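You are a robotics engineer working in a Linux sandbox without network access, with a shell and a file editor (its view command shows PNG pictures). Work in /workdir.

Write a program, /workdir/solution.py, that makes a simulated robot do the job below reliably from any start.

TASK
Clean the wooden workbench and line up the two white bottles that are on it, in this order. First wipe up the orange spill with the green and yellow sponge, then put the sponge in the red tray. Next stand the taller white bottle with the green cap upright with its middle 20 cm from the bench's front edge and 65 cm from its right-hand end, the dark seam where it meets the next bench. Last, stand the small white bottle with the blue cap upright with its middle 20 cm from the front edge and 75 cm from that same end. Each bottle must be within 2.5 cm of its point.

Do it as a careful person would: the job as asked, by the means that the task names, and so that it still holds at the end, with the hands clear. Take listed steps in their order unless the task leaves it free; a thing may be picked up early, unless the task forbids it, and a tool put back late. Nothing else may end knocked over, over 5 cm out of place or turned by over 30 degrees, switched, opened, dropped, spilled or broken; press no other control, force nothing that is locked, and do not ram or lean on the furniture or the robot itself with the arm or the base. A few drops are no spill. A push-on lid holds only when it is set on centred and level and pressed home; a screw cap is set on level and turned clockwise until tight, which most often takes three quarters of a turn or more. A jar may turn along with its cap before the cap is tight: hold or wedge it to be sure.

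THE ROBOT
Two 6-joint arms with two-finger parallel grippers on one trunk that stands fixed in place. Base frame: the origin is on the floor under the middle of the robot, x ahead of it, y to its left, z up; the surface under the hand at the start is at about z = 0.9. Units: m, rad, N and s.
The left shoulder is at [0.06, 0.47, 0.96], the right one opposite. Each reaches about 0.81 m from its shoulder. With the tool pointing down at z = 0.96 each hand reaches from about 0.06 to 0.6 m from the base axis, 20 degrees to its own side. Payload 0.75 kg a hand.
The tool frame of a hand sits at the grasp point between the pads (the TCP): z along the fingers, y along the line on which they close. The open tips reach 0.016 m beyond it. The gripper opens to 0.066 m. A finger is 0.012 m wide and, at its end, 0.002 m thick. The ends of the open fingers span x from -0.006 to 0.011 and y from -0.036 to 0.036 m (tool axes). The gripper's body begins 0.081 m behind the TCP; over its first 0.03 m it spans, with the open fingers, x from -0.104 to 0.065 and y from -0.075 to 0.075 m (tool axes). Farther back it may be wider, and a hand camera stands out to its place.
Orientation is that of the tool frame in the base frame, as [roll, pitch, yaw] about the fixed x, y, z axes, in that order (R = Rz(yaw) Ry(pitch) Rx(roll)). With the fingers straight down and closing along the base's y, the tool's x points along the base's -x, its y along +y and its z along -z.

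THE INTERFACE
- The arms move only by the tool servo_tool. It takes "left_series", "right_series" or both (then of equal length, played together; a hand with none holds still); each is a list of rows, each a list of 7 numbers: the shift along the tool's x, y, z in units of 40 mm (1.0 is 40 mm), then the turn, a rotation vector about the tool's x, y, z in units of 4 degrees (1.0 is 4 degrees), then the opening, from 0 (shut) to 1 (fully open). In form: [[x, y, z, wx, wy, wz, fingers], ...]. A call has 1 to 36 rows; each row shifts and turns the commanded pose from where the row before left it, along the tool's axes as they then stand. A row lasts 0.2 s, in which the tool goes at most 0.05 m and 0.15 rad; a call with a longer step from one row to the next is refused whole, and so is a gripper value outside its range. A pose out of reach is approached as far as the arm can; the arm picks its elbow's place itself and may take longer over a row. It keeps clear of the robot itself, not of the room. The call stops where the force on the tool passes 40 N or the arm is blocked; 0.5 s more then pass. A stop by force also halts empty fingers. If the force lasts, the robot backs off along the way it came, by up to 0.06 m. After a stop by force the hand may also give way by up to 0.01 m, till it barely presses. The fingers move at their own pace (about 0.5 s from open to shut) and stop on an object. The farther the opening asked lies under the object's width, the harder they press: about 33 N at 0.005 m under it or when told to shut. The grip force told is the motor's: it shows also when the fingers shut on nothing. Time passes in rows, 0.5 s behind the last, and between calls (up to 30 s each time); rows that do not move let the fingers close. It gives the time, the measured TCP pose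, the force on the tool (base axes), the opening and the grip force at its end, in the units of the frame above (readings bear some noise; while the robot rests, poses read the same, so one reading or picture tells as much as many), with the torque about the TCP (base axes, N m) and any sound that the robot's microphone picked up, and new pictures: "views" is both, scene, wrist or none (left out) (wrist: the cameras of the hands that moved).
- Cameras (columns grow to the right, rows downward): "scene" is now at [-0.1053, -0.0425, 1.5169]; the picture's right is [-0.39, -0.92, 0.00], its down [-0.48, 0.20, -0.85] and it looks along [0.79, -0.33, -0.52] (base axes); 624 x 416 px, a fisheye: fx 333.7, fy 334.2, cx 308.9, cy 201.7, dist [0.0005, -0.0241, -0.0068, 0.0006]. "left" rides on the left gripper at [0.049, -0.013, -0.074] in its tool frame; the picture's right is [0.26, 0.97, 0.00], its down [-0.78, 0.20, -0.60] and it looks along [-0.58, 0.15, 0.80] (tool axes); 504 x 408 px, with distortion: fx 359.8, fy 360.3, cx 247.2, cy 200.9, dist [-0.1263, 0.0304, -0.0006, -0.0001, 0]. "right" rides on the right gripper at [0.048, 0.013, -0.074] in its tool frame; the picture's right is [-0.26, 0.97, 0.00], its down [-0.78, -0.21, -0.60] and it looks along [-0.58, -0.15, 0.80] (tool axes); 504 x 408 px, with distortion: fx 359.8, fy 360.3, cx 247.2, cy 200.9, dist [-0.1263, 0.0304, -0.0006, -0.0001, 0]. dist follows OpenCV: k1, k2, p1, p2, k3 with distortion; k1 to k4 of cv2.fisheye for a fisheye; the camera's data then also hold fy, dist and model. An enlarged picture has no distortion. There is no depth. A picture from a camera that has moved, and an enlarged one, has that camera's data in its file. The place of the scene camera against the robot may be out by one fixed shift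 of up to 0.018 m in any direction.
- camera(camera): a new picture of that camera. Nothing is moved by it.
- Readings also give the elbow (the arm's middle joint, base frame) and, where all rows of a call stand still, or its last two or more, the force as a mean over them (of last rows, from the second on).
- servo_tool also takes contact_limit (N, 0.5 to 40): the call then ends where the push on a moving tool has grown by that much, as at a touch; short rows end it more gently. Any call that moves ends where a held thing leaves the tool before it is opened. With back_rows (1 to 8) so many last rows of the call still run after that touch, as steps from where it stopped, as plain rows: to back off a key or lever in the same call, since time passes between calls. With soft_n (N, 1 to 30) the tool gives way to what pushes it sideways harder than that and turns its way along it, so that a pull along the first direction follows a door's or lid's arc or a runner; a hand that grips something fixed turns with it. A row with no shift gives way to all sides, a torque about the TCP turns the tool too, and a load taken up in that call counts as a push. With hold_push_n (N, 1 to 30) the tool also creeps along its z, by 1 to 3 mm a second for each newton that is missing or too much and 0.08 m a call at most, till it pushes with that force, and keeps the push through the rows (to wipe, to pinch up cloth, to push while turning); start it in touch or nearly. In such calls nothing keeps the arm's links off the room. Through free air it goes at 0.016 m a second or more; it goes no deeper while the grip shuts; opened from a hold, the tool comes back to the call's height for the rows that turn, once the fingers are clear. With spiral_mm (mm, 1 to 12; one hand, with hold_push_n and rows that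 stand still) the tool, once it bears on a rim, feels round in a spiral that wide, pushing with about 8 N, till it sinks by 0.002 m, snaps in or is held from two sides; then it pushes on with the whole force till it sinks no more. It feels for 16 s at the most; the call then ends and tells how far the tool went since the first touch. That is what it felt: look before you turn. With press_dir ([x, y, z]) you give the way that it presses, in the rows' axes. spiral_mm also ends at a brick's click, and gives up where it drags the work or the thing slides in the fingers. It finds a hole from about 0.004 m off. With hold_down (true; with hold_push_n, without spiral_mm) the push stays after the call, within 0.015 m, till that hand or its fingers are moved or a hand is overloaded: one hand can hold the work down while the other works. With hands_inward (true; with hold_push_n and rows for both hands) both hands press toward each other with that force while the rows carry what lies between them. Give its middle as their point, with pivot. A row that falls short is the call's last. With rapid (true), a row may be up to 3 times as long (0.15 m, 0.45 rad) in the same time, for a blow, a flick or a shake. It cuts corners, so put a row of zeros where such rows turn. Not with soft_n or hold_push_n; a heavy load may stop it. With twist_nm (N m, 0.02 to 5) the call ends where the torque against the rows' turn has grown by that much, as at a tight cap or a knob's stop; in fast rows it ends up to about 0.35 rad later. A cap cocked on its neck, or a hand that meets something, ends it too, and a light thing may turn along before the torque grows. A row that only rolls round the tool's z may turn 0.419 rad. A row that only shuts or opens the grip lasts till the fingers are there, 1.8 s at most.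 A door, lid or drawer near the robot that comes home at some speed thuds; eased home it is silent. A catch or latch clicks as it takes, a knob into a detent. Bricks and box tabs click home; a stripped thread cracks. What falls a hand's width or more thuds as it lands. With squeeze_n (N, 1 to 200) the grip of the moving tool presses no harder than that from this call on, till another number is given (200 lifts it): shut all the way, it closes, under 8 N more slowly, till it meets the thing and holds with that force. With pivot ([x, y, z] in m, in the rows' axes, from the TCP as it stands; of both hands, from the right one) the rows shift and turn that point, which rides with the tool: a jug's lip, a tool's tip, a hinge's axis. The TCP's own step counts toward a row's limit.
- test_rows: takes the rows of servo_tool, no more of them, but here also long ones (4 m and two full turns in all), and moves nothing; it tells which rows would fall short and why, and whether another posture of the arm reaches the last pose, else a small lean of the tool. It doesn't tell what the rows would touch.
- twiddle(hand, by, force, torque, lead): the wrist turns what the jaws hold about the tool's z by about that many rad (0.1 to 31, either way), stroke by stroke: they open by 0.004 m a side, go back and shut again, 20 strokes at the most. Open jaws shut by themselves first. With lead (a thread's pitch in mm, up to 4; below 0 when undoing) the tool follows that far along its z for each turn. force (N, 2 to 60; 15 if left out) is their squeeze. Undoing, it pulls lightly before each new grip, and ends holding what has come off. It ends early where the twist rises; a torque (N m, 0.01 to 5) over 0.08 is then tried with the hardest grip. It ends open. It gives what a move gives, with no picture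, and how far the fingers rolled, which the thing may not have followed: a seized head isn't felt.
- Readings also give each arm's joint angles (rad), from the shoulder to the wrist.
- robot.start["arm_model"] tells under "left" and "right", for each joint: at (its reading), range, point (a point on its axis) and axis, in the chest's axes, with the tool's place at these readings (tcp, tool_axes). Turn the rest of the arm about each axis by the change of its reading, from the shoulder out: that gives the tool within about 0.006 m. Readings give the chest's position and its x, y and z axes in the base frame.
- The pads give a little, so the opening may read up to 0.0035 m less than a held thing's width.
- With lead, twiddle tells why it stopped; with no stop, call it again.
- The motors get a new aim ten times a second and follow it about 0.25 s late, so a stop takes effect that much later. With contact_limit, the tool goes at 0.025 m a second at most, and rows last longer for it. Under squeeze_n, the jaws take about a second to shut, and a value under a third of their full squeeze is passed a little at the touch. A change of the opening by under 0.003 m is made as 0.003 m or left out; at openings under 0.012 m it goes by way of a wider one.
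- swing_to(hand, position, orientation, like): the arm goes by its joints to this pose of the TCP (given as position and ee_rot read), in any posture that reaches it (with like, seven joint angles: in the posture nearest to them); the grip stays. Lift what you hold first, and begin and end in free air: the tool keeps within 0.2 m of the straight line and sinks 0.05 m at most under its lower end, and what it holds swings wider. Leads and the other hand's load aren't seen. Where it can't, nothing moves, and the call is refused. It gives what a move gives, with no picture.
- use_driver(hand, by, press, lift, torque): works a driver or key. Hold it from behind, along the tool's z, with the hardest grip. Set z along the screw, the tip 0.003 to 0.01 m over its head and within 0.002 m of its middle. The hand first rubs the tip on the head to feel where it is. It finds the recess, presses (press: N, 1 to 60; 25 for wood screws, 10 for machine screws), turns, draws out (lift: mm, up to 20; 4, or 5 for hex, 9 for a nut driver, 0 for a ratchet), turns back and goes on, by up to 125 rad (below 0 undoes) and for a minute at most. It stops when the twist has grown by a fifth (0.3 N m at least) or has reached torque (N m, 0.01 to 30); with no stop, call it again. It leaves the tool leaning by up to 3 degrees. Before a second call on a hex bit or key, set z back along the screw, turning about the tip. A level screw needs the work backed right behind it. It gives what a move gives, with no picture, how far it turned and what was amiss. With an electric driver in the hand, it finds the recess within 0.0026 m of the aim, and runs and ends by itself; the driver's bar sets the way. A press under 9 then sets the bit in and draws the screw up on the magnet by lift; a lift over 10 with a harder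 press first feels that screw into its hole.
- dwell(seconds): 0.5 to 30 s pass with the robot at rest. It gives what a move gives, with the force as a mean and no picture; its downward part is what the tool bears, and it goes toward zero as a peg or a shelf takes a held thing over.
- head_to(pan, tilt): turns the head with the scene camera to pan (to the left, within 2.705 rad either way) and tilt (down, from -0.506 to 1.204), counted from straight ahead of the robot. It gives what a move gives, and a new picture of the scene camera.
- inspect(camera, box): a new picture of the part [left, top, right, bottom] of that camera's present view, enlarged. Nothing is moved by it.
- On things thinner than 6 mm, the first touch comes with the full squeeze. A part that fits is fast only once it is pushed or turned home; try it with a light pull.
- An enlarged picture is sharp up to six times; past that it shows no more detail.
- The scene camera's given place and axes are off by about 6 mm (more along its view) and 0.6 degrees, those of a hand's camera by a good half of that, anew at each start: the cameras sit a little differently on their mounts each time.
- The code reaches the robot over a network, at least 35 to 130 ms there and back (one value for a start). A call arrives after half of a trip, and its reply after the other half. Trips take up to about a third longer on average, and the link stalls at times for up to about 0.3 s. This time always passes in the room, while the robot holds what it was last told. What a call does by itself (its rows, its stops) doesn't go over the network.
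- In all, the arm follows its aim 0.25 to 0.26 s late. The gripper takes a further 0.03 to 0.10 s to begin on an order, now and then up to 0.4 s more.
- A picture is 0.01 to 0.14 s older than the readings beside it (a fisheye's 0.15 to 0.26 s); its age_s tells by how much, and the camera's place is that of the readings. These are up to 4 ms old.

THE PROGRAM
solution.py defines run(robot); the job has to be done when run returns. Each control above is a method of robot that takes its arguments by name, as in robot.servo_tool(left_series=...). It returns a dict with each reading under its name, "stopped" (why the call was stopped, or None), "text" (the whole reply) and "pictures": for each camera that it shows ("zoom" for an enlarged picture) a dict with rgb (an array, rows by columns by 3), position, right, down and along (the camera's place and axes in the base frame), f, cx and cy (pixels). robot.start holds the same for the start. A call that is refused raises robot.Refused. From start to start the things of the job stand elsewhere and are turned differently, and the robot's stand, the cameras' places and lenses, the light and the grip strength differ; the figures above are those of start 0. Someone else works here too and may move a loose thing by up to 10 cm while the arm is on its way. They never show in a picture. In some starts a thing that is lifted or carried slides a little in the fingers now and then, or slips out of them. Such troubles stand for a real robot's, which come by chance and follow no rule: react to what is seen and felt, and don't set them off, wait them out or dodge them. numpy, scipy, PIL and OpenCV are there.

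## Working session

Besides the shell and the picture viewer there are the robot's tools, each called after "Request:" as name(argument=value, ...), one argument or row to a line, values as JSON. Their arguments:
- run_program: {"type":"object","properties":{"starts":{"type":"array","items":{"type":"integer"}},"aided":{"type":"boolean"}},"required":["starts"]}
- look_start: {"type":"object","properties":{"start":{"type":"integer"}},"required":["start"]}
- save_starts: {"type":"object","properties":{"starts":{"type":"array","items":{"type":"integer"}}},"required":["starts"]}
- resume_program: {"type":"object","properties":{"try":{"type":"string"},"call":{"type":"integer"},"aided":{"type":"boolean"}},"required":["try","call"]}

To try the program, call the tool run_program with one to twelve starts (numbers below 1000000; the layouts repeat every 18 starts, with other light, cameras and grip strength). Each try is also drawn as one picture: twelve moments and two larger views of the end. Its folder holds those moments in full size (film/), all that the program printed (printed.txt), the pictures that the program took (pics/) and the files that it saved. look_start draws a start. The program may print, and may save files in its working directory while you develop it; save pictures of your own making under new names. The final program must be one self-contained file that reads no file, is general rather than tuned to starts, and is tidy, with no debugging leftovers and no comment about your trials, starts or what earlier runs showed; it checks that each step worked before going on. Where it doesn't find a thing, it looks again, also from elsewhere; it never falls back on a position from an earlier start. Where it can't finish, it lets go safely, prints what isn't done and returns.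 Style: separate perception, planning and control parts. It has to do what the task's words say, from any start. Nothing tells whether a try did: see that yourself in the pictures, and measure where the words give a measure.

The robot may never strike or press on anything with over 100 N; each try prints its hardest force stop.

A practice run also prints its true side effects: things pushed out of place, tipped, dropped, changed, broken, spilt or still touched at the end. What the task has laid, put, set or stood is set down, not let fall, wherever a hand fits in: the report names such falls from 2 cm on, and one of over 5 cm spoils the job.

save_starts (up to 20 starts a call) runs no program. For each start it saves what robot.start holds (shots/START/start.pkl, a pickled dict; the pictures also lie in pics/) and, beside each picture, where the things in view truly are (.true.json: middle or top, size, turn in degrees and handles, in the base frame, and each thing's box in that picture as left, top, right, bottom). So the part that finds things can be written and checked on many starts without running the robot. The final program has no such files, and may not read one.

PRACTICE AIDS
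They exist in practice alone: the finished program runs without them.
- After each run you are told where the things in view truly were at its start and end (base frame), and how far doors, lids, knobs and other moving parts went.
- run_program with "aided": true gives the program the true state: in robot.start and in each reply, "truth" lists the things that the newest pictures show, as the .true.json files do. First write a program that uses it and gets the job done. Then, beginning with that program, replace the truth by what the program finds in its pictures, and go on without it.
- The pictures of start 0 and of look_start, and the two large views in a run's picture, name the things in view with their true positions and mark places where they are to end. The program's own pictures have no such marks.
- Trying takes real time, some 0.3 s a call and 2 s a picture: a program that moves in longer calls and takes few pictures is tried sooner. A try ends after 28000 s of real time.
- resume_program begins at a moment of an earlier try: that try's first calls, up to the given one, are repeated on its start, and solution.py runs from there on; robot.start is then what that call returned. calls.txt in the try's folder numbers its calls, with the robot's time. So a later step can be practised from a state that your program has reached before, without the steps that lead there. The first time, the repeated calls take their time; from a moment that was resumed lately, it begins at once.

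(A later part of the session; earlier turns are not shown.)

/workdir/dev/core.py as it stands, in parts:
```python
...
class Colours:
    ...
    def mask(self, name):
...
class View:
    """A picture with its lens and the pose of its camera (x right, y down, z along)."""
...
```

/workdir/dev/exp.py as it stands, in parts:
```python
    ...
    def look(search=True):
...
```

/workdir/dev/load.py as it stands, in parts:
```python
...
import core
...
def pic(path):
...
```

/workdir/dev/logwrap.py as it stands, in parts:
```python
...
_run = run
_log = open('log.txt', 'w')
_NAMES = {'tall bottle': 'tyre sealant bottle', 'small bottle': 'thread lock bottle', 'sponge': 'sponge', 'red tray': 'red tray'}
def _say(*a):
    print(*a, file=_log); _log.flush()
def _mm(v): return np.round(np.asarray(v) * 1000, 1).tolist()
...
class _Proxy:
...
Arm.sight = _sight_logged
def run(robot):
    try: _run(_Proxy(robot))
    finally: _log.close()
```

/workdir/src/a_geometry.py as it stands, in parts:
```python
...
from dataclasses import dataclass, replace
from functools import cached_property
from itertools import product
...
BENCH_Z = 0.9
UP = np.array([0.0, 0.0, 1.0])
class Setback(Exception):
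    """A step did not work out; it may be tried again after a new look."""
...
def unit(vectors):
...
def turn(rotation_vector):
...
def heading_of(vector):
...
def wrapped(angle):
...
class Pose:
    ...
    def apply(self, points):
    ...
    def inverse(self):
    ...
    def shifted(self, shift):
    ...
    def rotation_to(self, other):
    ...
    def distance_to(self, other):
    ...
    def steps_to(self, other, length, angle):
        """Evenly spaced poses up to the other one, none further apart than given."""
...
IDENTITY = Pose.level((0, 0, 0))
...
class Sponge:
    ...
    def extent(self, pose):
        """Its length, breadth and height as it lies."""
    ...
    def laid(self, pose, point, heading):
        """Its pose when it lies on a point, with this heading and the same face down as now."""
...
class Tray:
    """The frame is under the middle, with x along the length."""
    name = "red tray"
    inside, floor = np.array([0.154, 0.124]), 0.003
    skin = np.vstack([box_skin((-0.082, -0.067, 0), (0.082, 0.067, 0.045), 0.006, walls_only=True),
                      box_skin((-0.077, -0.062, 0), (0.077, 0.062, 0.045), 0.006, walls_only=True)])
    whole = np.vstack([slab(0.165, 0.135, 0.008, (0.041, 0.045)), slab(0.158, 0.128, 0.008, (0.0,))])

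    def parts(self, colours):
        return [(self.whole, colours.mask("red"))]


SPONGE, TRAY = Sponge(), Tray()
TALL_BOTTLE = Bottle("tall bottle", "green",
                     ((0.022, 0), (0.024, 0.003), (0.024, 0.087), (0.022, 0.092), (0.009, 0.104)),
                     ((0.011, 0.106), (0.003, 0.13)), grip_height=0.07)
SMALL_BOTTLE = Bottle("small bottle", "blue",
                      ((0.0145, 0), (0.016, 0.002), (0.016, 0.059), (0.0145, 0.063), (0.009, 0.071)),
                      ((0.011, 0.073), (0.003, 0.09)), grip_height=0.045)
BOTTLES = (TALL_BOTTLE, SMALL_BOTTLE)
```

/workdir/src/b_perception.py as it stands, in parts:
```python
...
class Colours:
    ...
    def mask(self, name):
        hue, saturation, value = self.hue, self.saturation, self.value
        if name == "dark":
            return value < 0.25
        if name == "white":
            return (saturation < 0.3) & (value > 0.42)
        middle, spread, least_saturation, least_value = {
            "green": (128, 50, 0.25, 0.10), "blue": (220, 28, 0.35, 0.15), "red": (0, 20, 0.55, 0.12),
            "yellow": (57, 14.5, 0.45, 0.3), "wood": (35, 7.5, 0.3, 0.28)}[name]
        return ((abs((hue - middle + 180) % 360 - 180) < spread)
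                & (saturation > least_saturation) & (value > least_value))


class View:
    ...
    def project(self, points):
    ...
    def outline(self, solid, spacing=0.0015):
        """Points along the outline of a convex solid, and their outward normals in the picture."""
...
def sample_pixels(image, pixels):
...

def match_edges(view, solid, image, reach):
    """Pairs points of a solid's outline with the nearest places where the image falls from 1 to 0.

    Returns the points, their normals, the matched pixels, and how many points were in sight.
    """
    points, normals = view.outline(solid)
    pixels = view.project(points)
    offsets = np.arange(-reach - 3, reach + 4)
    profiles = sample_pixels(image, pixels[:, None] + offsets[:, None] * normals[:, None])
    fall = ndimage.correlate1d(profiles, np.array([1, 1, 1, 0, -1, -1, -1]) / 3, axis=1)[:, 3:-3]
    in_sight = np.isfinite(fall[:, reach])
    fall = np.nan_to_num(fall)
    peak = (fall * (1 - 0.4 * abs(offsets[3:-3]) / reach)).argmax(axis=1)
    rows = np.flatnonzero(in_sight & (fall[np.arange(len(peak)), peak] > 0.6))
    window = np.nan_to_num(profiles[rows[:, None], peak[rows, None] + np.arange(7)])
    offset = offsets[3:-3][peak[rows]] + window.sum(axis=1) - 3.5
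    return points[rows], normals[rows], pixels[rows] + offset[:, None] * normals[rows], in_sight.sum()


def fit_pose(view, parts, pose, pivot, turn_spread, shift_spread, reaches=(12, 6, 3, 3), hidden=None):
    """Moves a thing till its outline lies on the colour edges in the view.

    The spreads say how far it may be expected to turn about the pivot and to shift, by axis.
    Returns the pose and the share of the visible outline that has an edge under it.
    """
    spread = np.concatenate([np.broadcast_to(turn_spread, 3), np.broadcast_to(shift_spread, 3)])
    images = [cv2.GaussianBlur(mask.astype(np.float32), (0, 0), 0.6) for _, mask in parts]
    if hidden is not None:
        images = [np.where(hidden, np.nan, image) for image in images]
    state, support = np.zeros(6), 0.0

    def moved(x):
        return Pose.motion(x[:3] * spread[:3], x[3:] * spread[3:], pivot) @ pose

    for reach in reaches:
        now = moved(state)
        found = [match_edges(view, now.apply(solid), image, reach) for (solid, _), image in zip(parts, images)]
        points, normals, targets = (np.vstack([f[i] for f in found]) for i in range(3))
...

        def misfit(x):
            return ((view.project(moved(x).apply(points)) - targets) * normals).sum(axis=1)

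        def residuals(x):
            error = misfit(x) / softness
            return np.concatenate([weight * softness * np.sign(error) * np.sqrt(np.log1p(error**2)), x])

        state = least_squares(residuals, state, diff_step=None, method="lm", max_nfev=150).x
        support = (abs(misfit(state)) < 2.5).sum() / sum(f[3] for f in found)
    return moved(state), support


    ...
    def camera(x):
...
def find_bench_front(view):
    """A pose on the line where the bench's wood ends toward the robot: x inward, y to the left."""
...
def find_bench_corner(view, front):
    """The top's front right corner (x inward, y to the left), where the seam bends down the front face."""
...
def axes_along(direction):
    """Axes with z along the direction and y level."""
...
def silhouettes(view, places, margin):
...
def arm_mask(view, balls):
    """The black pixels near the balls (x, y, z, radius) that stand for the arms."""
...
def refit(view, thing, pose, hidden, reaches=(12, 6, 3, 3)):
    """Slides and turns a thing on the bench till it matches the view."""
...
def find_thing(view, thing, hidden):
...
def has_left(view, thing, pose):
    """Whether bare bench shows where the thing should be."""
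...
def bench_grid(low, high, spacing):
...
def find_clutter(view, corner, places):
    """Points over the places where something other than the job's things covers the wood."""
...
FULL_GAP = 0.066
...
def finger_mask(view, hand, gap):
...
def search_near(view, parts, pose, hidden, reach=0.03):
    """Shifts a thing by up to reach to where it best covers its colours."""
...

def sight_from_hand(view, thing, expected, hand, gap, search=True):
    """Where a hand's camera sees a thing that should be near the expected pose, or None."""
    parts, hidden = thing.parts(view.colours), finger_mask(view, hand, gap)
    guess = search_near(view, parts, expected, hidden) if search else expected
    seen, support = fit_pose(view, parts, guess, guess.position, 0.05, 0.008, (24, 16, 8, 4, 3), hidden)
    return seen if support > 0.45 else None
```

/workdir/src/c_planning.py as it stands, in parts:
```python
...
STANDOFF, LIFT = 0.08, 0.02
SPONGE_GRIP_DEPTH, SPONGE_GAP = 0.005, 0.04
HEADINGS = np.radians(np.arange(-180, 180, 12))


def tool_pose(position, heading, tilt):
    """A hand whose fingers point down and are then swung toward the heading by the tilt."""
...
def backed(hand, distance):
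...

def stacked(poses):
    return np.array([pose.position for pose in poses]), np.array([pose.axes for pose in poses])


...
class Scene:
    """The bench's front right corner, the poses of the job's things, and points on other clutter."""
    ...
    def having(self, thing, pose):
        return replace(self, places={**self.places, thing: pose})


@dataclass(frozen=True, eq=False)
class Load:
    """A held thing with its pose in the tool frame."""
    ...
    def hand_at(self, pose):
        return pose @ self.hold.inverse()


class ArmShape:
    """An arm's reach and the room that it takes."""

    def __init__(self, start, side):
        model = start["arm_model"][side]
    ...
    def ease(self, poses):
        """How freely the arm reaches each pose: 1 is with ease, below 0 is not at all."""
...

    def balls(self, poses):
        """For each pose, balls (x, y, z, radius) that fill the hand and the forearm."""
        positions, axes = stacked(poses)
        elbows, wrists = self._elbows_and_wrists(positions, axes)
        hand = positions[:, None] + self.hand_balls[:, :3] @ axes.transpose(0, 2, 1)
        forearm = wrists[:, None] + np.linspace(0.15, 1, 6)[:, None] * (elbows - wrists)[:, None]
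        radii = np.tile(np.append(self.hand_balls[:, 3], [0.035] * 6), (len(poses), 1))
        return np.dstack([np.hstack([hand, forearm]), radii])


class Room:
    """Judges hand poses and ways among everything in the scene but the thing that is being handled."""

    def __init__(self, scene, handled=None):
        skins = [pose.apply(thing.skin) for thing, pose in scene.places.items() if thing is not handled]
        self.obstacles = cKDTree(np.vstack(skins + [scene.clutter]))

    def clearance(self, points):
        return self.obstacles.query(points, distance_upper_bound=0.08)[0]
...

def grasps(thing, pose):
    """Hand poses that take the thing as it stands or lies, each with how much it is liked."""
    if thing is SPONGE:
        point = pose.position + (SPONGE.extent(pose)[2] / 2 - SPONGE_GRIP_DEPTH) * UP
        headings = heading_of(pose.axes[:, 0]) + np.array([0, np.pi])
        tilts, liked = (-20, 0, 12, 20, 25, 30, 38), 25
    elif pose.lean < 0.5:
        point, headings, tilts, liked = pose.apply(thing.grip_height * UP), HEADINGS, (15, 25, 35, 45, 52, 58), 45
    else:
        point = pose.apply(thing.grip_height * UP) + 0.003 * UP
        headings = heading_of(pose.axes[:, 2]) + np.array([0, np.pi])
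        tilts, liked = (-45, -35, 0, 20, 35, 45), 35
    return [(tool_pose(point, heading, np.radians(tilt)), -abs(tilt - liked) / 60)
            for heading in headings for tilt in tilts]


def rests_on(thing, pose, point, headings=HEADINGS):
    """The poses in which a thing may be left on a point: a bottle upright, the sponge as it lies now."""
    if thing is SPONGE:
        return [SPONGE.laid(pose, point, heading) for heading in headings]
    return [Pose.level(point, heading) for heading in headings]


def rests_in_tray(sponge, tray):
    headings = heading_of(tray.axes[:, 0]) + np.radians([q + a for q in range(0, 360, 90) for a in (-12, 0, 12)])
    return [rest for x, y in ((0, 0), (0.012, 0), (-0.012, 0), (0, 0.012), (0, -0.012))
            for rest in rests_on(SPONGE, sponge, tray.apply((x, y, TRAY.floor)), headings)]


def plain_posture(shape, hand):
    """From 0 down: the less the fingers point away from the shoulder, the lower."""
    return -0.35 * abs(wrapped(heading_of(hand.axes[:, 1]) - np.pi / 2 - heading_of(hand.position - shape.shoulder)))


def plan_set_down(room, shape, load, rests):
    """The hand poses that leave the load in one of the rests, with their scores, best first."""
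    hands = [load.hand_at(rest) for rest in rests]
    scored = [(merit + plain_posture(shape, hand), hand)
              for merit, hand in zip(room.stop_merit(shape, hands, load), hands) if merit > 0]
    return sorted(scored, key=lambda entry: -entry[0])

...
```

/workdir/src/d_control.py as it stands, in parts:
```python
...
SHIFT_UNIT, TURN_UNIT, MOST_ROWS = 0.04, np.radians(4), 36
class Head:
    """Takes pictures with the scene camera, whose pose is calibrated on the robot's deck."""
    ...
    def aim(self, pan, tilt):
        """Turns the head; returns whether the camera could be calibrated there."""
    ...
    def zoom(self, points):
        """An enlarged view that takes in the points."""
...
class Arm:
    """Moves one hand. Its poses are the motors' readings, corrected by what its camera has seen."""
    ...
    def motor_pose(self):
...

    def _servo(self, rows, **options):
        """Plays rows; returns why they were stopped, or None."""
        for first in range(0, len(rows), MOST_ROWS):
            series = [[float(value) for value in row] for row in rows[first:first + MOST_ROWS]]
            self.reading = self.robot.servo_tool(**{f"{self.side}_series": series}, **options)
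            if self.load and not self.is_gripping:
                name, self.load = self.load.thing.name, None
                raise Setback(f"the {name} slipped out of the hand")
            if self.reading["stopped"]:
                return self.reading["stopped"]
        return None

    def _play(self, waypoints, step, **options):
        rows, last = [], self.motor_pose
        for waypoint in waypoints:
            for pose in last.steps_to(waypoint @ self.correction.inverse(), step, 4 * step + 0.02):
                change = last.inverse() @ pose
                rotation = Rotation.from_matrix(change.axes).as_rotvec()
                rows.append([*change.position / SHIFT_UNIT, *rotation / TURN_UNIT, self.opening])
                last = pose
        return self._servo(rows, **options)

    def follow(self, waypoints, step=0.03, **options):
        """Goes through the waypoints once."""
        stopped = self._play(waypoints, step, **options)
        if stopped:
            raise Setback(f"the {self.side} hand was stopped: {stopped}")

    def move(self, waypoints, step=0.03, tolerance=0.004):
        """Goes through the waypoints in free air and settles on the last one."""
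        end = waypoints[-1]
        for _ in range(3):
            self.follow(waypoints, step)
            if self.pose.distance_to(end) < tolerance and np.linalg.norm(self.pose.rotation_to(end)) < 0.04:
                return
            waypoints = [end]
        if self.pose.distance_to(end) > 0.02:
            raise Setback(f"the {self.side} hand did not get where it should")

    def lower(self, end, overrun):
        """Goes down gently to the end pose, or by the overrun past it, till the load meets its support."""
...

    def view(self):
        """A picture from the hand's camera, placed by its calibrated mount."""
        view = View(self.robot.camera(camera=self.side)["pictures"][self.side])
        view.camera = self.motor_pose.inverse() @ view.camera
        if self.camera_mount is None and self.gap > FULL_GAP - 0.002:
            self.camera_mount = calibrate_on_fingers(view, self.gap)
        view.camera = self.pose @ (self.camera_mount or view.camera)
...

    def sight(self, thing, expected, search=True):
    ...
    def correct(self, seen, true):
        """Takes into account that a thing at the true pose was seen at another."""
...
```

View /workdir/dev/v.png

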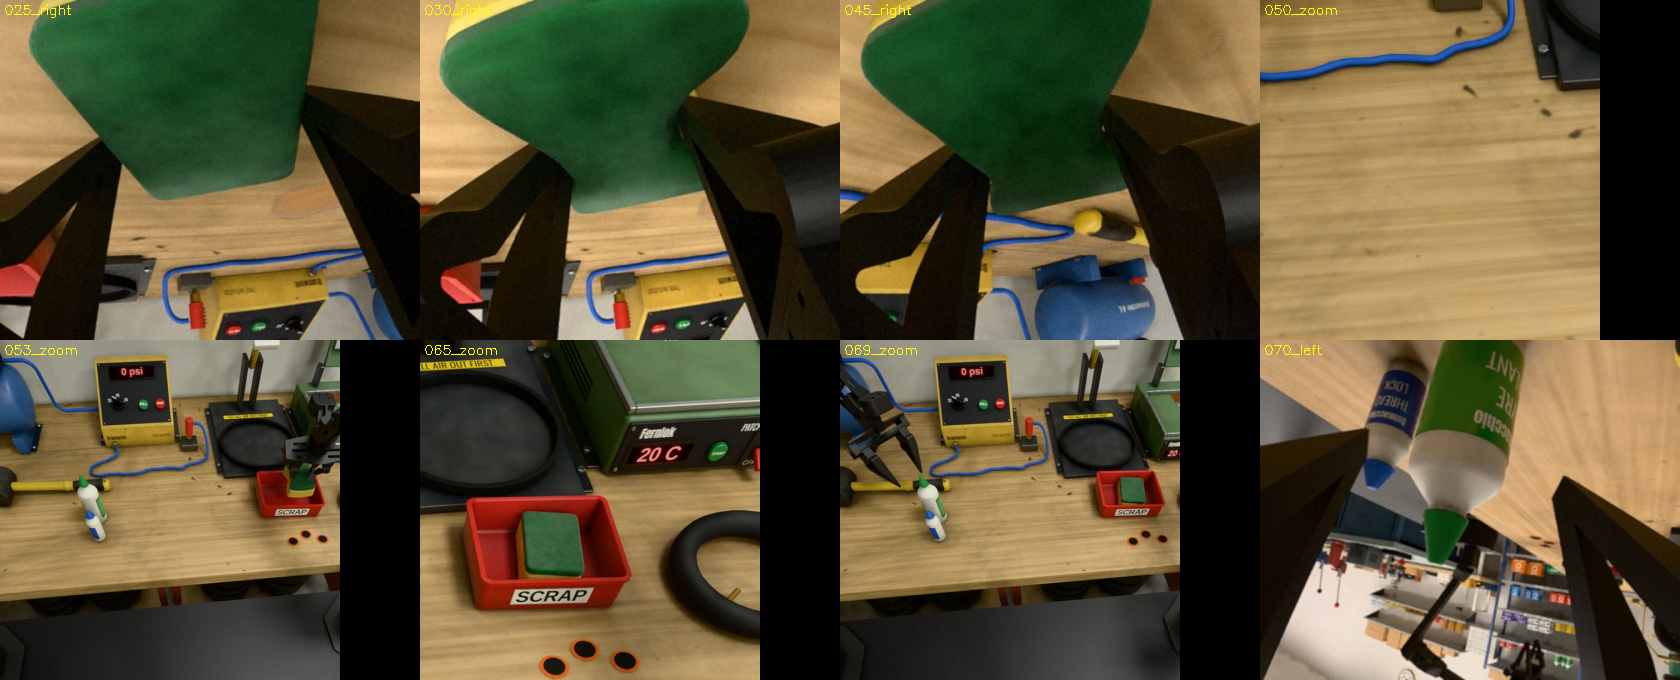

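```bash
cd /workdir && cat > dev/t10.py <<'EOF'
from load import *
ims=[]
for f in ['runs/009_start3/pics/070_left','runs/005_start0/pics/016_left','runs/005_start0/pics/019_left','runs/005_start0/pics/024_left']:
    v=View(pic(f)); c=v.colours
    a=np.dstack([c.mask('white'),c.mask('green'),c.mask('wood')]).astype(np.uint8)*255
    s=cv2.applyColorMap((c.saturation.clip(0,0.6)/0.6*255).astype(np.uint8),cv2.COLORMAP_JET)
    ims.append(np.vstack([a,s]))
    if '070' in f:
        for p in ((190,140),(220,140),(260,150),(290,160),(230,180),(330,160),(150,130)): print(p,c.hue[p[::-1]],c.saturation[p[::-1]],c.value[p[::-1]])
cv2.imwrite('dev/v.png',cv2.resize(np.hstack(ims),None,fx=0.75,fy=0.75,interpolation=cv2.INTER_AREA))
EOF
python3 dev/t10.py
```

```text
(190, 140) 38.340282 0.3297161 0.47934446
(220, 140) 38.51279 0.36847734 0.42714527
(260, 150) 39.32404 0.35316616 0.39684427
(290, 160) 37.199512 0.3765796 0.46387306
(230, 180) 40.586105 0.27944282 0.41365096
(330, 160) 35.66156 0.47430462 0.7148867
(150, 130) 38.84389 0.33581033 0.42001784
```

View /workdir/dev/v.png

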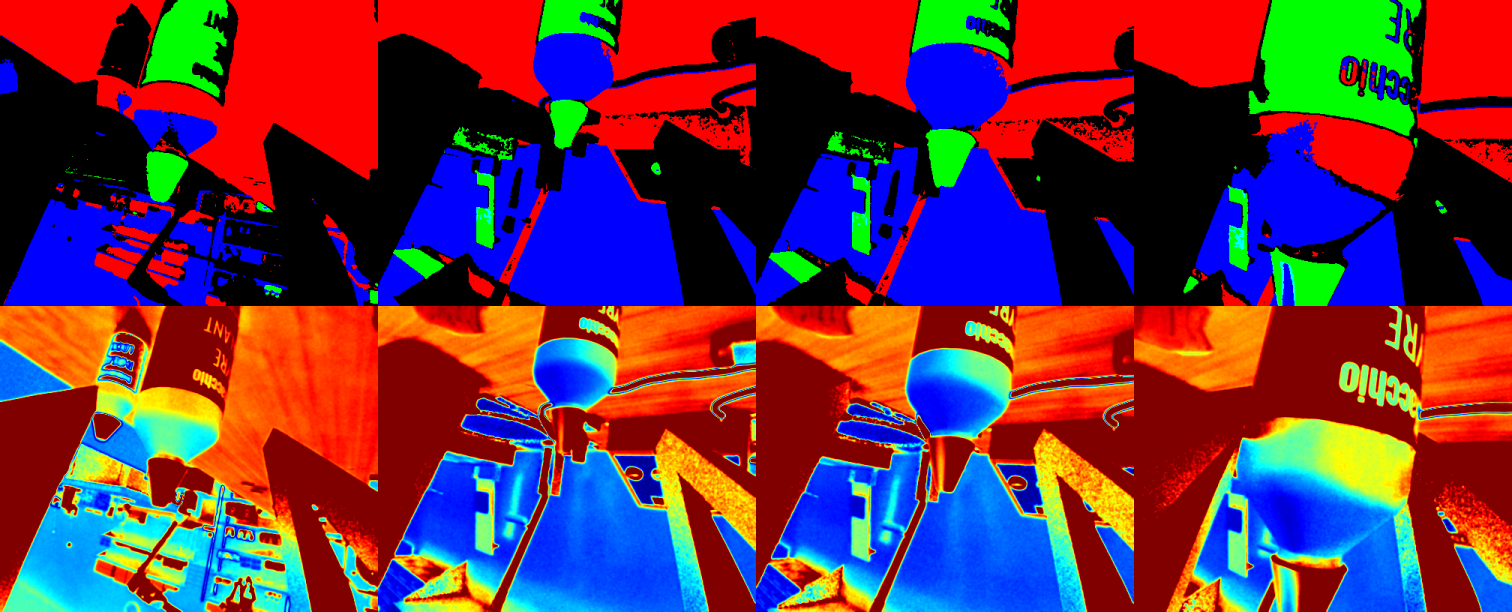

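```bash
cd /workdir && python3 - <<'EOF'
p=open('src/b_perception.py').read()
i=p.index('def match_edges'); j=p.index('def fit_pose')
p=p[:i]+'''def match_edges(view, solid, image, reach):
    """Pairs points of a solid's outline with the nearest places where a mask ends or colours change.

    Returns the points, their normals, the matched pixels, and how many points were in sight.
    """
    points, normals = view.outline(solid)
    pixels = view.project(points)
    offsets = np.arange(-reach - 6, reach + 7)
    profiles = sample_pixels(image, pixels[:, None] + offsets[:, None] * normals[:, None])
    edge = ndimage.correlate1d(profiles, np.array([1, 1, 1, 0, -1, -1, -1]) / 3, axis=1)
    if image.ndim == 3:
        edge = np.sqrt(np.linalg.norm(edge, axis=2) / 60)
    in_sight = np.isfinite(edge[:, reach + 6])
    edge = np.nan_to_num(edge).clip(0)
    peak = (edge * (1 - 0.4 * abs(offsets) / reach) * (abs(offsets) <= reach)).argmax(axis=1)
    rows = np.flatnonzero(in_sight & (edge[np.arange(len(peak)), peak] > 0.6))
    window = peak[rows, None] + np.arange(-3, 4)
    weights = edge[rows[:, None], window] ** 2
    offset = (weights * offsets[window]).sum(axis=1) / weights.sum(axis=1)
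    return points[rows], normals[rows], pixels[rows] + offset[:, None] * normals[rows], in_sight.sum()


'''+p[j:]
p=p.replace('''    images = [cv2.GaussianBlur(mask.astype(np.float32), (0, 0), 0.6) for _, mask in parts]
    if hidden is not None:
        images = [np.where(hidden, np.nan, image) for image in images]
''','''    images = [cv2.GaussianBlur(image.astype(np.float32), (0, 0), 0.6) for _, image in parts]
    for image in images if hidden is not None else ():
        image[hidden] = np.nan
''')
p=p.replace('''    """Moves a thing till its outline lies on the colour edges in the view.
''','''    """Moves a thing till the outline of each part lies on the edges of that part's image.
''')
p=p.replace('''state = least_squares(residuals, state, diff_step=None, method="lm", max_nfev=150).x''','''state = least_squares(residuals, state, method="lm", max_nfev=150).x''')
p=p.replace('''            return (saturation < 0.3) & (value > 0.42)''','''            return (saturation < 0.33) & (value > 0.36)''')
i=p.index('def sight_from_hand')
p=p[:i]+'''def sight_from_hand(view, thing, expected, hand, gap, search=True):
    """Where a hand's camera sees a thing that should be near the expected pose, or None."""
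    parts, hidden = thing.parts(view.colours), finger_mask(view, hand, gap)
    guess = search_near(view, parts, expected, hidden) if search else expected
    seen, support = fit_pose(view, parts[:1], guess, guess.position, 0.04, 0.008, (24, 16, 8, 4, 3), hidden)
    if support > 0.3 and thing in BOTTLES:
        # Shaded white is hard to tell from wood by its colour, so the body is matched by contrast.
        parts = [parts[0], (parts[1][0], view.rgb)]
        seen, support = fit_pose(view, parts, seen, seen.position, 0.04, 0.004, (14, 8, 4, 3), hidden)
    return seen if support > 0.45 else None
'''
open('src/b_perception.py','w').write(p)

c=open('src/c_planning.py').read()
i=c.index('class Room:')
c=c[:i]+'''def grasps(thing, pose):
    """Hand poses that take the thing as it stands or lies, each with how much it is liked."""
    if thing is SPONGE:
        point = pose.position + (SPONGE.extent(pose)[2] / 2 - SPONGE_GRIP_DEPTH) * UP
        headings = heading_of(pose.axes[:, 0]) + np.array([0, np.pi])
        tilts, liked = (-20, 0, 12, 20, 25, 30, 38), 25
    elif stands(pose):
        point, headings, tilts, liked = pose.apply(thing.grip_height * UP), HEADINGS, (15, 25, 35, 45, 52, 58), 45
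    else:
        point = pose.apply(thing.grip_height * UP) + 0.003 * UP
        headings = heading_of(pose.axes[:, 2]) + np.array([0, np.pi])
        tilts, liked = (-45, -35, 0, 20, 35, 45), 35
    return [(tool_pose(point, heading, np.radians(tilt)), -abs(tilt - liked) / 60)
            for heading in headings for tilt in tilts]


def standing_on(point):
    return [Pose.level(point, heading) for heading in HEADINGS]


def lying_on(thing, pose, point, headings=HEADINGS):
    """Poses of a thing that lies on a point, turned to each heading, with the same side down as now."""
    if thing is SPONGE:
        return [SPONGE.laid(pose, point, heading) for heading in headings]
    return [Pose(point + thing.radius * UP - thing.height / 2 * direction, axes_along(direction))
            for direction in map(level_direction, headings)]


def lying_in_tray(sponge, tray):
    headings = heading_of(tray.axes[:, 0]) + np.radians([q + a for q in range(0, 360, 90) for a in (-12, 0, 12)])
    return [rest for x, y in ((0, 0), (0.012, 0), (-0.012, 0), (0, 0.012), (0, -0.012))
            for rest in lying_on(SPONGE, sponge, tray.apply((x, y, TRAY.floor)), headings)]


@dataclass(frozen=True, eq=False)
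class Pick:
    shape: ArmShape
    hand: Pose
    load: Load
    score: float

    def is_like(self, other):
        return (self.shape is other.shape and self.hand.distance_to(other.hand) < 0.02
                and np.linalg.norm(self.hand.rotation_to(other.hand)) < 0.3)


class Planner:
    """Plans how to handle one thing among all the others. Picks that have failed are tried last."""

    def __init__(self, scene, shapes, thing=None, failed=()):
        self.scene, self.shapes, self.thing, self.failed = scene, shapes, thing, failed
        self.pose = scene.places.get(thing)
        skins = [pose.apply(other.skin) for other, pose in scene.places.items() if other is not thing]
        self.obstacles = cKDTree(np.vstack(skins + [scene.clutter]))

    def clearance(self, points):
        return self.obstacles.query(points, distance_upper_bound=0.12)[0]

    def merit(self, shape, poses, load=None):
        """For each hand pose the lesser of its ease and its clearance: 1 is good, below 0 is impossible."""
        merit = shape.ease(poses)
        reached = np.flatnonzero(merit > -0.5)
        if len(reached):
            poses = [poses[i] for i in reached]
            balls = shape.balls(poses)
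            clearance = (self.clearance(balls[..., :3]) - balls[..., 3]).min(axis=1)
            if load:
                skin = load.hold.apply(load.thing.skin[::3])
                carried = self.clearance(np.array([pose.apply(skin) for pose in poses]))
                clearance = np.minimum(clearance, carried.min(axis=1))
            x, _, z, radius = balls[:, balls[0, :, 3] > 0.015].T
            within = np.minimum(z - BENCH_Z, self.scene.corner.position[0] + FREE_DEPTH - x) - radius
            merit[reached] = np.min([merit[reached], (clearance - 0.005) / 0.022, within.min(axis=0) / 0.015], axis=0)
        return merit

    def stop_merit(self, shape, hands, load=None):
        """How well the hand can stand at each pose, come and go along its fingers, and lift its load."""
        merit = self.merit(shape, hands, load)
        for index in np.flatnonzero(merit > 0):
            hand = hands[index]
            passing = [backed(hand, STANDOFF * share) for share in (0.33, 0.67, 1)] + [hand.shifted(LIFT * UP)]
            merit[index] = min(merit[index], self.merit(shape, passing).min())
        return merit

    def route(self, shape, start, end, load=None):
        """Waypoints that lead from start to end, as low and as direct as is safe; or None."""
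        rotation = start.rotation_to(end)
        rotations = [rotation] + [rotation - 2 * np.pi * unit(rotation)] * int(np.linalg.norm(rotation) > 2)
        sideways = unit(np.cross(UP, end.position - start.position))
        detours = sorted((8 * rise + 2 * abs(sidestep), rise, sidestep) for rise in (0, 0.025, 0.05, 0.09, 0.14)
                         for sidestep in (0, 0.05, -0.05, 0.1, -0.1, 0.16, -0.16))
        best_score, best = -np.inf, None
        for (cost, rise, sidestep), rotation in product(detours, rotations):
            if 2 - cost < best_score:
                break
            top = min(start.position[2], end.position[2]) + rise
            first, last = (pose.shifted(max(top - pose.position[2], 0) * UP) for pose in (start, end))
            middle = Pose((first.position + last.position) / 2 + sidestep * sideways, turn(rotation / 2) @ start.axes)
            waypoints = [first, middle, last, end]
            poses = [pose for a, b in zip([start] + waypoints, waypoints) for pose in a.steps_to(b, 0.015, 0.15)]
            merit = self.merit(shape, poses, load)
            score = merit.min() + merit.mean() - cost
            if score > best_score and merit.min() > min(merit[0], 0) - 0.05 and (not load or load.stays_up(poses)):
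                best_score, best = score, waypoints
        return best

    def picks(self):
        """The possible ways to take the thing, best first."""
        hands, likings = zip(*grasps(self.thing, self.pose))
        picks = [Pick(shape, hand, Load(self.thing, hand.inverse() @ self.pose), merit + liking + shape.comfort(hand))
                 for shape in self.shapes
                 for merit, liking, hand in zip(self.stop_merit(shape, hands), likings, hands) if merit > 0]
        picks = [replace(pick, score=pick.score - 0.5 * sum(map(pick.is_like, self.failed))) for pick in picks]
        return sorted(picks, key=lambda pick: -pick.score)

    def set_downs(self, shape, load, rests):
        """The hand poses that leave the load in one of the rests, with their scores, best first."""
        hands = [load.hand_at(rest) for rest in rests]
        scored = [(merit + shape.comfort(hand), hand)
                  for merit, hand in zip(self.stop_merit(shape, hands, load), hands) if merit > 0]
        return sorted(scored, key=lambda entry: -entry[0])

    def carry(self, shape, start, load, rests):
        """The hand pose that leaves the load in a rest, and the way to just above it; or None."""
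        for _, hand in self.set_downs(shape, load, rests)[:4]:
            height = TRAY.height + 0.015 if self.scene.in_tray(hand.apply(load.hold.position)) else LIFT
            way = self.route(shape, start, hand.shifted(height * UP), load)
            if way:
                return hand, way
        return None

    def transfer(self, rests):
        """The best pick from which one arm can bring the thing to one of the rests, or None."""
        options = []
        for pick in self.picks():
            if options and pick.score + 1 < max(score for score, _ in options):
                break
            set_downs = self.set_downs(pick.shape, pick.load, rests)
            if set_downs:
                options.append((pick.score + set_downs[0][0], pick))
        for _, pick in sorted(options, key=lambda option: -option[0])[:5]:
            if self.carry(pick.shape, pick.hand.shifted(LIFT * UP), pick.load, rests):
                return pick
        return None

    def free_spots(self, shunned):
        """Open places on the bench, away from the shunned points, nearest to the thing first."""
        front = self.scene.corner.position[0]
        spots = bench_grid((front + 0.075, -0.35), (front + 0.26, 0.36), 0.035).reshape(-1, 3)
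        room = np.minimum(self.clearance(spots + 0.03 * UP), cKDTree(shunned).query(spots)[0])
        cost = np.linalg.norm(spots - self.pose.position, axis=1) + 0.5 * abs(spots[:, 1]) - 4 * room.clip(max=0.12)
        return [spots[i] for i in np.argsort(cost) if room[i] > 0.075]

    def rests_on(self, spot):
        return lying_on(SPONGE, self.pose, spot) if self.thing is SPONGE else standing_on(spot)

    def put_aside(self, shunned, wanted=lambda planner: True):
        """A pick and its rests that bring the thing to a free spot from which the wanted goes on; or None."""
        spots = self.free_spots(shunned)[:24:2]
        choices = [self.rests_on(spot) for spot in spots]
        if self.thing is SPONGE:
            choices = [[rest] for rests in choices for rest in rests[::4]]
        elif not stands(self.pose):
            choices += [[rest] for spot in spots for rest in lying_on(self.thing, self.pose, spot, HEADINGS[::3])]
        for rests in choices:
            pick = self.transfer(rests)
            if pick and wanted(Planner(self.scene.having(self.thing, rests[0]), self.shapes, self.thing)):
                return pick, rests
        return None

    def straddle(self, pick):
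        """Hand poses that bring the fingers down round the sponge, which is nearly as broad as they open.

        The hand leans so that one fingertip goes down first, well outside the sponge. That finger keeps
        nudging the sponge while the hand rights itself, which leaves all the spare room to the other one.
        """
        _, breadth, height = SPONGE.extent(self.pose)

        def led_by(side):
            across = side * pick.hand.axes[:, 1]
            edge = self.pose.position + breadth / 2 * across + height / 2 * UP
            poses = []
            for outside, depth, lean in ((0.007, -0.012, 0.24), (0.007, 0.004, 0.24), (-0.003, 0.004, 0.24), (-0.013, 0.006, 0)):
                axes = turn(lean * np.cross(UP, across)) @ pick.hand.axes
                tip = axes @ (0.006, side * FULL_GAP / 2, 0.016)
                poses.append(Pose(edge + outside * across - depth * UP - tip, axes))
            return poses + [pick.hand.shifted(-0.016 * across)]

        return max(led_by(1), led_by(-1), key=lambda poses: self.merit(pick.shape, poses, pick.load).sum())

    def strokes(self, shape, load, spill):
        """A score and the hand poses that rub the sponge to and fro over the spill's points; or None."""
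        middle, size = (spill.min(axis=0) + spill.max(axis=0)) / 2, SPONGE.extent(self.pose)[:2]
        shares, best = np.linspace(1, 0, 6), None
        for rest in lying_on(SPONGE, self.pose, middle):
            centre, level = load.hand_at(rest), turn(heading_of(rest.axes[:, 0]) * UP)[:, :2]
            if shape.ease([centre])[0] < -0.5:
                continue
            spots = (spill - middle) @ level
            sweep = np.maximum(abs(spots).max(axis=0) + 0.025 - size / 2, 0.022)
            offsets, merits = [], []
            for corner in WIPING_PATTERN * sweep:
                merit = self.merit(shape, [centre.shifted(level @ corner * share) for share in shares], load)
                if merit.max() > 0.2:
                    offsets.append(corner * shares[np.argmax(merit > 0.2)])
                    merits.append(merit[np.argmax(merit > 0.2)])
            if len(offsets) < 4:
                continue
            overhang = (size / 2 - abs(spots[:, None] - np.array(offsets))).min(axis=2).max(axis=1)
            score = 4 * np.mean((overhang / 0.015).clip(0, 1)) - 4 + np.mean(merits) + shape.comfort(centre)
            if (overhang > 0).mean() > 0.7 and (best is None or score > best[0]):
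                best = (score, [centre.shifted(level @ offset) for offset in offsets])
        return best

    def wiping_pick(self, spill):
        """The best pick of the sponge for wiping, if possible one that also takes it to the tray; or None."""
        options, rests = [], lying_in_tray(self.pose, self.scene.places[TRAY])
        for pick in self.picks()[:12]:
            strokes = self.strokes(pick.shape, pick.load, spill)
            if strokes:
                onward = [1.5 + score for score, _ in self.set_downs(pick.shape, pick.load, rests)]
                options.append((pick.score + strokes[0] + max(onward, default=0), pick))
        return max(options, key=lambda option: option[0])[1] if options else None
'''
c=c.replace('''HEADINGS = np.radians(np.arange(-180, 180, 12))
''','''FREE_DEPTH = 0.38  # Machines stand on the bench beyond this distance from its front edge.
HEADINGS = np.radians(np.arange(-180, 180, 12))
WIPING_PATTERN = np.array([(-1, -1), (-1, 1), (0, 1), (0, -1), (1, -1), (1, 1),
                           (-1, 1), (-1, 0), (1, 0), (1, -1), (-1, -1), (0, 0)])
''')
c=c.replace("SPONGE_GRIP_DEPTH, SPONGE_GAP = 0.005, 0.04","SPONGE_GRIP_DEPTH = 0.005")
c=c.replace('''def stacked(poses):''','''def stands(pose):
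    return pose.lean < 0.5


def stacked(poses):''')
c=c.replace('''        return replace(self, places={**self.places, thing: pose})
''','''        return replace(self, places={**self.places, thing: pose})

    def in_tray(self, points, slack=0.0):
        return (abs(self.places[TRAY].inverse().apply(points)[..., :2]) < TRAY.inside / 2 + slack).all()
''')
c=c.replace('''        return pose @ self.hold.inverse()
''','''        return pose @ self.hold.inverse()

    def stays_up(self, hands):
        """Whether it keeps off the bench while the hand goes through these poses."""
        lowest = [(hand @ self.hold).apply(self.thing.skin)[:, 2].min() for hand in hands]
        return min(lowest) > min(lowest[0], lowest[-1], BENCH_Z + 0.012) - 0.003
''')
c=c.replace('''    def balls(self, poses):''','''    def comfort(self, hand):
        """From 0 down: the further the hand is turned from facing away from the shoulder, the lower."""
        facing = heading_of(hand.axes[:, 1]) - np.pi / 2
        return -0.35 * abs(wrapped(facing - heading_of(hand.position - self.shoulder)))

    def balls(self, poses):''')
open('src/c_planning.py','w').write(c)

g=open('src/a_geometry.py').read()
g=g.replace("    inside, floor = np.array([0.154, 0.124]), 0.003\n","    inside, height, floor = np.array([0.154, 0.124]), 0.045, 0.004\n")
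open('src/a_geometry.py','w').write(g)

d=open('src/d_control.py').read()
i=d.index('    def _servo'); j=d.index('    def view(self):')
d=d[:i]+'''    def _servo(self, rows, **options):
        """Plays rows; returns why they were stopped, or None."""
        series = [[float(value) for value in row] for row in rows]
        self.reading = self.robot.servo_tool(**{f"{self.side}_series": series}, **options)
        return self.reading["stopped"]

    def _rows(self, poses):
        changes = [before.inverse() @ after for before, after in zip([self.motor_pose] + poses, poses)]
        return [[*change.position / SHIFT_UNIT, *IDENTITY.rotation_to(change) / TURN_UNIT, self.opening]
                for change in changes]

    def _check_load(self):
        """Tightens the grip and makes sure that the load is still in it."""
        if self.load:
            self.set_fingers(self.opening * FULL_GAP)
            if not self.is_gripping:
                name, self.load = self.load.thing.name, None
                raise Setback(f"the {name} slipped out of the hand")

    def follow(self, waypoints, step=0.03, **options):
        """Goes through the waypoints once."""
        ahead, interruptions = [waypoint @ self.correction.inverse() for waypoint in waypoints], 0
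        while ahead:
            poses = [pose for a, b in zip([self.motor_pose] + ahead, ahead) for pose in a.steps_to(b, step, 4 * step + 0.02)]
            poses, ahead = poses[:MOST_ROWS], poses[MOST_ROWS:]
            stopped = self._servo(self._rows(poses), **options)
            if stopped or not self.is_gripping:
                self._check_load()
            if stopped:
                interruptions += 1
                if "held thing" not in stopped or interruptions > 4:
                    raise Setback(f"the {self.side} hand was {stopped}")
                ahead = poses[np.argmin([self.motor_pose.distance_to(pose) for pose in poses]):] + ahead

    def move(self, waypoints, step=0.03, tolerance=0.004):
        """Goes through the waypoints in free air and settles on the last one."""
        end = waypoints[-1]
        for _ in range(3):
            self.follow(waypoints, step)
            if self.pose.distance_to(end) < tolerance and np.linalg.norm(self.pose.rotation_to(end)) < 0.04:
                return
            waypoints = [end]
        if self.pose.distance_to(end) > 0.02:
            raise Setback(f"the {self.side} hand did not get where it should")

    def lower(self, end, overrun):
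        """Goes down a little at a time till the load's support holds the hand up, or by the overrun past the end.

        The joints are soft, so the hand's staying behind its orders shows a touch better than its force does.
        """
        self.follow([end.shifted(0.008 * UP)], 0.008)
        stalls = 0
        for _ in range(10):
            before = self.pose.position[2] - end.position[2]
            self.follow([end.shifted((before - 0.006) * UP)], 0.003)
            height = self.pose.position[2] - end.position[2]
            stalls = stalls + 1 if before - height < 0.0025 else 0
            if height < -overrun or stalls >= (1 if height < 0.003 else 3):
                return

    def rub(self, strokes, force):
        self.follow(strokes, 0.015, hold_push_n=force, press_dir=list(-UP @ self.motor_pose.axes))

    def set_fingers(self, gap):
        self.opening = gap / FULL_GAP
        for _ in range(4):
            if not self._servo([[0] * 6 + [self.opening]] * 2):
                return

    def let_go(self):
        self.load = None
        if self.opening < 1:
            self.set_fingers(FULL_GAP)

'''+d[j:]
open('src/d_control.py','w').write(d)
EOF
cat > src/e_job.py <<'EOF'


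# ======================================================================================
# The job
# ======================================================================================

FROM_FRONT = 0.20
FROM_SEAM = {TALL_BOTTLE: 0.65, SMALL_BOTTLE: 0.75}
NEAR_ENOUGH = 0.013
SPONGE_GAP, WIPING_FORCE = 0.028, 3
MOST_ROUNDS = 24

HEAD_AIMS = ((-0.1, 1.14), (-0.25, 1.2), (0.05, 1.2), (-0.1, 1.0))
WORK_AREA = [(0.2, 0, BENCH_Z), (0.66, 0, BENCH_Z), (0.4, -0.46, BENCH_Z), (0.4, 0.4, BENCH_Z)]
SEAM_AREA = list(product((0.2, 0.55), (-0.9, -0.55), (BENCH_Z,)))
THINGS = (SMALL_BOTTLE, TALL_BOTTLE, SPONGE, TRAY)
NO_POINTS = np.zeros((0, 3))


def surroundings(point, reach=0.12):
    return point * (1, 1, 0) + list(product((-reach, reach), (-reach, reach), (BENCH_Z, BENCH_Z + 0.1)))


class Lookout:
    """Keeps track of where everything is."""

    def __init__(self, head, arms):
        self.head, self.arms = head, arms
        self.scene = None

    def find_bench(self):
        for pan, tilt in HEAD_AIMS:
            if self.head.aim(pan, tilt):
                front = find_bench_front(self.head.wide)
                corner = front and find_bench_corner(self.head.zoom(SEAM_AREA), front)
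                if corner:
                    self.scene = Scene(corner, {}, NO_POINTS)
                    return
        raise Setback("the bench's front edge and seam were not found")

    def _hidden(self, view, thing, places):
        """Where the arms or other things may cover a thing."""
        others = {other: pose for other, pose in places.items() if other not in (thing, TRAY)}
        balls = np.vstack([arm.shape.balls([arm.pose])[0] for arm in self.arms])
        return arm_mask(view, balls) | silhouettes(view, others, 2)

    def _locate(self, view, places):
        """Adds the missing things that the view shows, each measured in a close look."""
        for thing in THINGS * 2:
            pose = None if thing in places else find_thing(view, thing, self._hidden(view, thing, places))
            if pose:
                close = self.head.zoom(surroundings(pose.position))
                places[thing] = refit(close, thing, pose, self._hidden(close, thing, places))[0]

    def update(self, anew=()):
        """Finds anew the given things and those that have left their places; returns all these."""
        view = self.head.zoom(WORK_AREA)
        places = {thing: pose for thing, pose in self.scene.places.items()
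                  if thing not in anew and not has_left(view, thing, pose)}
        places.update({arm.load.thing: arm.pose @ arm.load.hold for arm in self.arms if arm.load})
        sought = [thing for thing in THINGS if thing not in places]
        self._locate(view, places)
        clutter = find_clutter(view, self.scene.corner, places) if anew else self.scene.clutter
        self.scene = Scene(self.scene.corner, places, clutter)
        missing = [thing.name for thing in THINGS if thing not in places]
        if missing:
            raise Setback("not found: " + ", ".join(missing))
        return sought

    def survey(self):
        if self.scene is None:
            self.find_bench()
        self.update(THINGS)

    def find_spill(self):
        patches = find_spill(self.head.zoom(WORK_AREA), self.scene.corner, 5e-4)
        if not patches:
            raise Setback("the spill was not found")
        return patches[0]

    def find_residue(self, spill):
        """The points of the bench, on and round the spill, that are orange now."""
        patches = find_spill(self.head.zoom(surroundings(spill.mean(axis=0))), self.scene.corner, 2e-5)
        near = cKDTree(spill)
        return np.vstack([NO_POINTS] + [patch for patch in patches if near.query(patch)[0].min() < 0.015])


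class Job:
    def __init__(self, robot):
        self.arms = {side: Arm(robot, side) for side in ("left", "right")}
        self.lookout = Lookout(Head(robot), list(self.arms.values()))
        self.failed_picks = []
        self.spill = self.residue = None

    @property
    def scene(self):
        return self.lookout.scene

    def planner(self, thing=None):
        return Planner(self.scene, [arm.shape for arm in self.arms.values()], thing, self.failed_picks)

    def goal_of(self, bottle):
        return self.scene.corner.apply((FROM_FRONT, FROM_SEAM[bottle], 0))

    # ---- Handling things ----

    def park(self, arm):
        if arm.pose.distance_to(arm.shape.park) > 0.03:
            if arm.pose.position[2] < BENCH_Z + 0.17:
                clear = backed(arm.pose, STANDOFF)
                arm.follow([clear], 0.015)
                arm.follow([clear.shifted((BENCH_Z + 0.22 - clear.position[2]) * UP)])
            arm.correction = IDENTITY
            arm.follow([arm.shape.park])

    def clear_hands(self):
        for arm in self.arms.values():
            if arm.load:
                lowest = (arm.pose @ arm.load.hold).apply(arm.load.thing.skin)[:, 2].min()
                arm.lower(arm.pose.shifted((BENCH_Z - lowest) * UP), 0.006)
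            arm.let_go()
            self.park(arm)

    def aim_at(self, arm, thing):
        true = self.scene.places[thing]
        seen = arm.sight(thing, true)
        if seen is None:
            raise Setback(f"the hand's camera does not see the {thing.name} where it was")
        arm.correct(seen, true)

    def take(self, pick):
        arm, thing = self.arms[pick.shape.side], pick.load.thing
        self.failed_picks.append(pick)
        way = self.planner().route(pick.shape, arm.pose, backed(pick.hand, STANDOFF))
        if way is None:
            raise Setback(f"there is no free way to the {thing.name}")
        arm.move(way)
        if self.lookout.update():
            raise Setback("something has been moved")
        self.aim_at(arm, thing)
        arm.move([backed(pick.hand, 0.05)], 0.015)
        self.aim_at(arm, thing)
        if thing is SPONGE:
            poses = self.planner(SPONGE).straddle(pick)
            arm.move(poses[:1], 0.01, tolerance=0.003)
            arm.follow(poses[1:-1], 0.003)
            arm.sight(thing, poses[-1] @ pick.load.hold, False)
            arm.follow(poses[-1:], 0.005)
            arm.set_fingers(SPONGE_GAP)
        else:
            arm.follow([pick.hand], 0.01)
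            arm.set_fingers(0)
        if not arm.is_gripping:
            raise Setback(f"the fingers missed the {thing.name}")
        arm.load = pick.load
        arm.sight(thing, arm.pose @ arm.load.hold, False)
        arm.move([arm.pose.shifted(LIFT * UP)], 0.01, tolerance=0.008)
        self.failed_picks.remove(pick)
        return arm

    def bring(self, arm, rests):
        """Carries the load to just above one of the rests, which follow from the scene; returns where to lower it."""
        for _ in range(3):
            plan = self.planner(arm.load.thing).carry(arm.shape, arm.pose, arm.load, rests())
            if plan is None:
                break
            hand, way = plan
            arm.move(way, 0.02)
            arm.sight(arm.load.thing, arm.pose @ arm.load.hold, False)
            if not self.lookout.update():
                return hand
        raise Setback(f"there is no free way for the {arm.load.thing.name}")

    def set_down(self, arm, hand):
        arm.lower(hand, 0.003 if arm.load.thing is SPONGE else 0.012)
        arm.let_go()

    def relocate(self, thing, rests):
        pick = self.planner(thing).transfer(rests())
        if pick is None:
            raise Setback(f"no hand can move the {thing.name}")
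        arm = self.take(pick)
        self.set_down(arm, self.bring(arm, rests))

    # ---- The steps ----

    def in_tray(self):
        return lying_in_tray(self.scene.places[SPONGE], self.scene.places[TRAY])

    def wipe(self):
        pick = self.planner(SPONGE).wiping_pick(self.residue)
        if pick is None:
            raise Setback("no hand can bring the sponge to the spill")
        arm = self.take(pick)
        for _ in range(3):
            planner = self.planner(SPONGE)
            strokes = planner.strokes(arm.shape, arm.load, self.residue)[1]
            arm.move(planner.route(arm.shape, arm.pose, strokes[0].shifted(LIFT * UP), arm.load), 0.02)
            arm.follow(strokes[:1], 0.008)
            arm.rub(strokes[1:], WIPING_FORCE)
            arm.move([strokes[-1].shifted(LIFT * UP)], 0.01, tolerance=0.008)
            hand = self.bring(arm, self.in_tray)
            self.residue = self.lookout.find_residue(self.spill)
            if not len(self.residue):
                break
        self.set_down(arm, hand)

    def stow_sponge(self):
        self.relocate(SPONGE, self.in_tray)

    def stand(self, bottle):
        self.relocate(bottle, lambda: standing_on(self.goal_of(bottle)))

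    def is_standing(self, bottle):
        pose = self.scene.places[bottle]
        return stands(pose) and np.linalg.norm(pose.position - self.goal_of(bottle)) < NEAR_ENOUGH

    def open_steps(self):
        """The steps that are not done, in their order, as (words, action)."""
        steps = [("wiping up the spill", self.wipe, len(self.residue) == 0),
                 ("putting the sponge in the red tray", self.stow_sponge,
                  self.scene.in_tray(self.scene.places[SPONGE].apply(SPONGE.skin), 0.01))]
        steps += [(f"standing the {bottle.name} on its point", partial(self.stand, bottle), self.is_standing(bottle))
                  for bottle in BOTTLES]
        return [(words, action) for words, action, done in steps if not done]

    def do(self):
        for _ in range(MOST_ROUNDS):
            try:
                self.clear_hands()
                self.lookout.survey()
                if self.spill is None:
                    self.spill = self.lookout.find_spill()
                self.residue = self.lookout.find_residue(self.spill)
                steps = self.open_steps()
                if not steps:
                    print("The job is done.")
                    return
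                steps[0][1]()
            except Setback as setback:
                print(f"Setback: {setback}.")


def run(robot):
    Job(robot).do()
EOF
sed -i 's/from functools import cached_property/from functools import cached_property, partial/' src/a_geometry.py
python3 - <<'EOF'
w=open('/workdir/dev/logwrap.py').read()
w=w.replace('''def run(robot):
    try: _run(_Proxy(robot))
    finally: _log.close()''','''_sights = []
_sfh = sight_from_hand
def sight_from_hand(view, thing, expected, hand, gap, search=True):
    t = lambda p: (p.position, p.axes)
    _sights.append(dict(n=_proxy[0].n, pic=dict(rgb=view.rgb, position=view.camera.position, right=view.camera.axes[:, 0], down=view.camera.axes[:, 1], along=view.camera.axes[:, 2], f=view.focal[0], fy=view.focal[1], cx=view.centre[0], cy=view.centre[1], model=view.lens, dist=view.distortion), thing=thing.name, expected=t(expected), hand=t(hand), gap=gap, search=search, truth=_proxy[0].truth.get(_NAMES[thing.name])))
    return _sfh(view, thing, expected, hand, gap, search)
_proxy = []
_print = print
def print(*a, **k):
    _print(*a, **k)
    if 'file' not in k: _say('##', *a)
_survey = Lookout.survey
def _survey_logged(self):
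    _survey(self)
    c = self.scene.corner
    _say('    survey', {k.name[:5]: (np.round(p.position[:2], 3).tolist(), int(np.degrees(p.lean))) for k, p in self.scene.places.items()}, 'corner', np.round(c.position[:2], 4).tolist())
Lookout.survey = _survey_logged
MOST_ROUNDS = min(MOST_ROUNDS, 9)
def run(robot):
    _proxy.append(_Proxy(robot))
    try: _run(_proxy[0])
    finally:
        _log.close(); _pickle.dump(_sights, open('sights.pkl', 'wb'))''').replace("    print(*a, file=_log); _log.flush()","    _print(*a, file=_log); _log.flush()")
open('/workdir/dev/logwrap.py','w').write(w)
EOF
dev/build.sh dev/logwrap.py && python3 dev/t6.py 2>&1 | tail -3
```

```text
    p=find_thing(Z[1],k,hidden_by(Z[1],P))
                        ^^^^^^^^^
NameError: name 'hidden_by' is not defined
```

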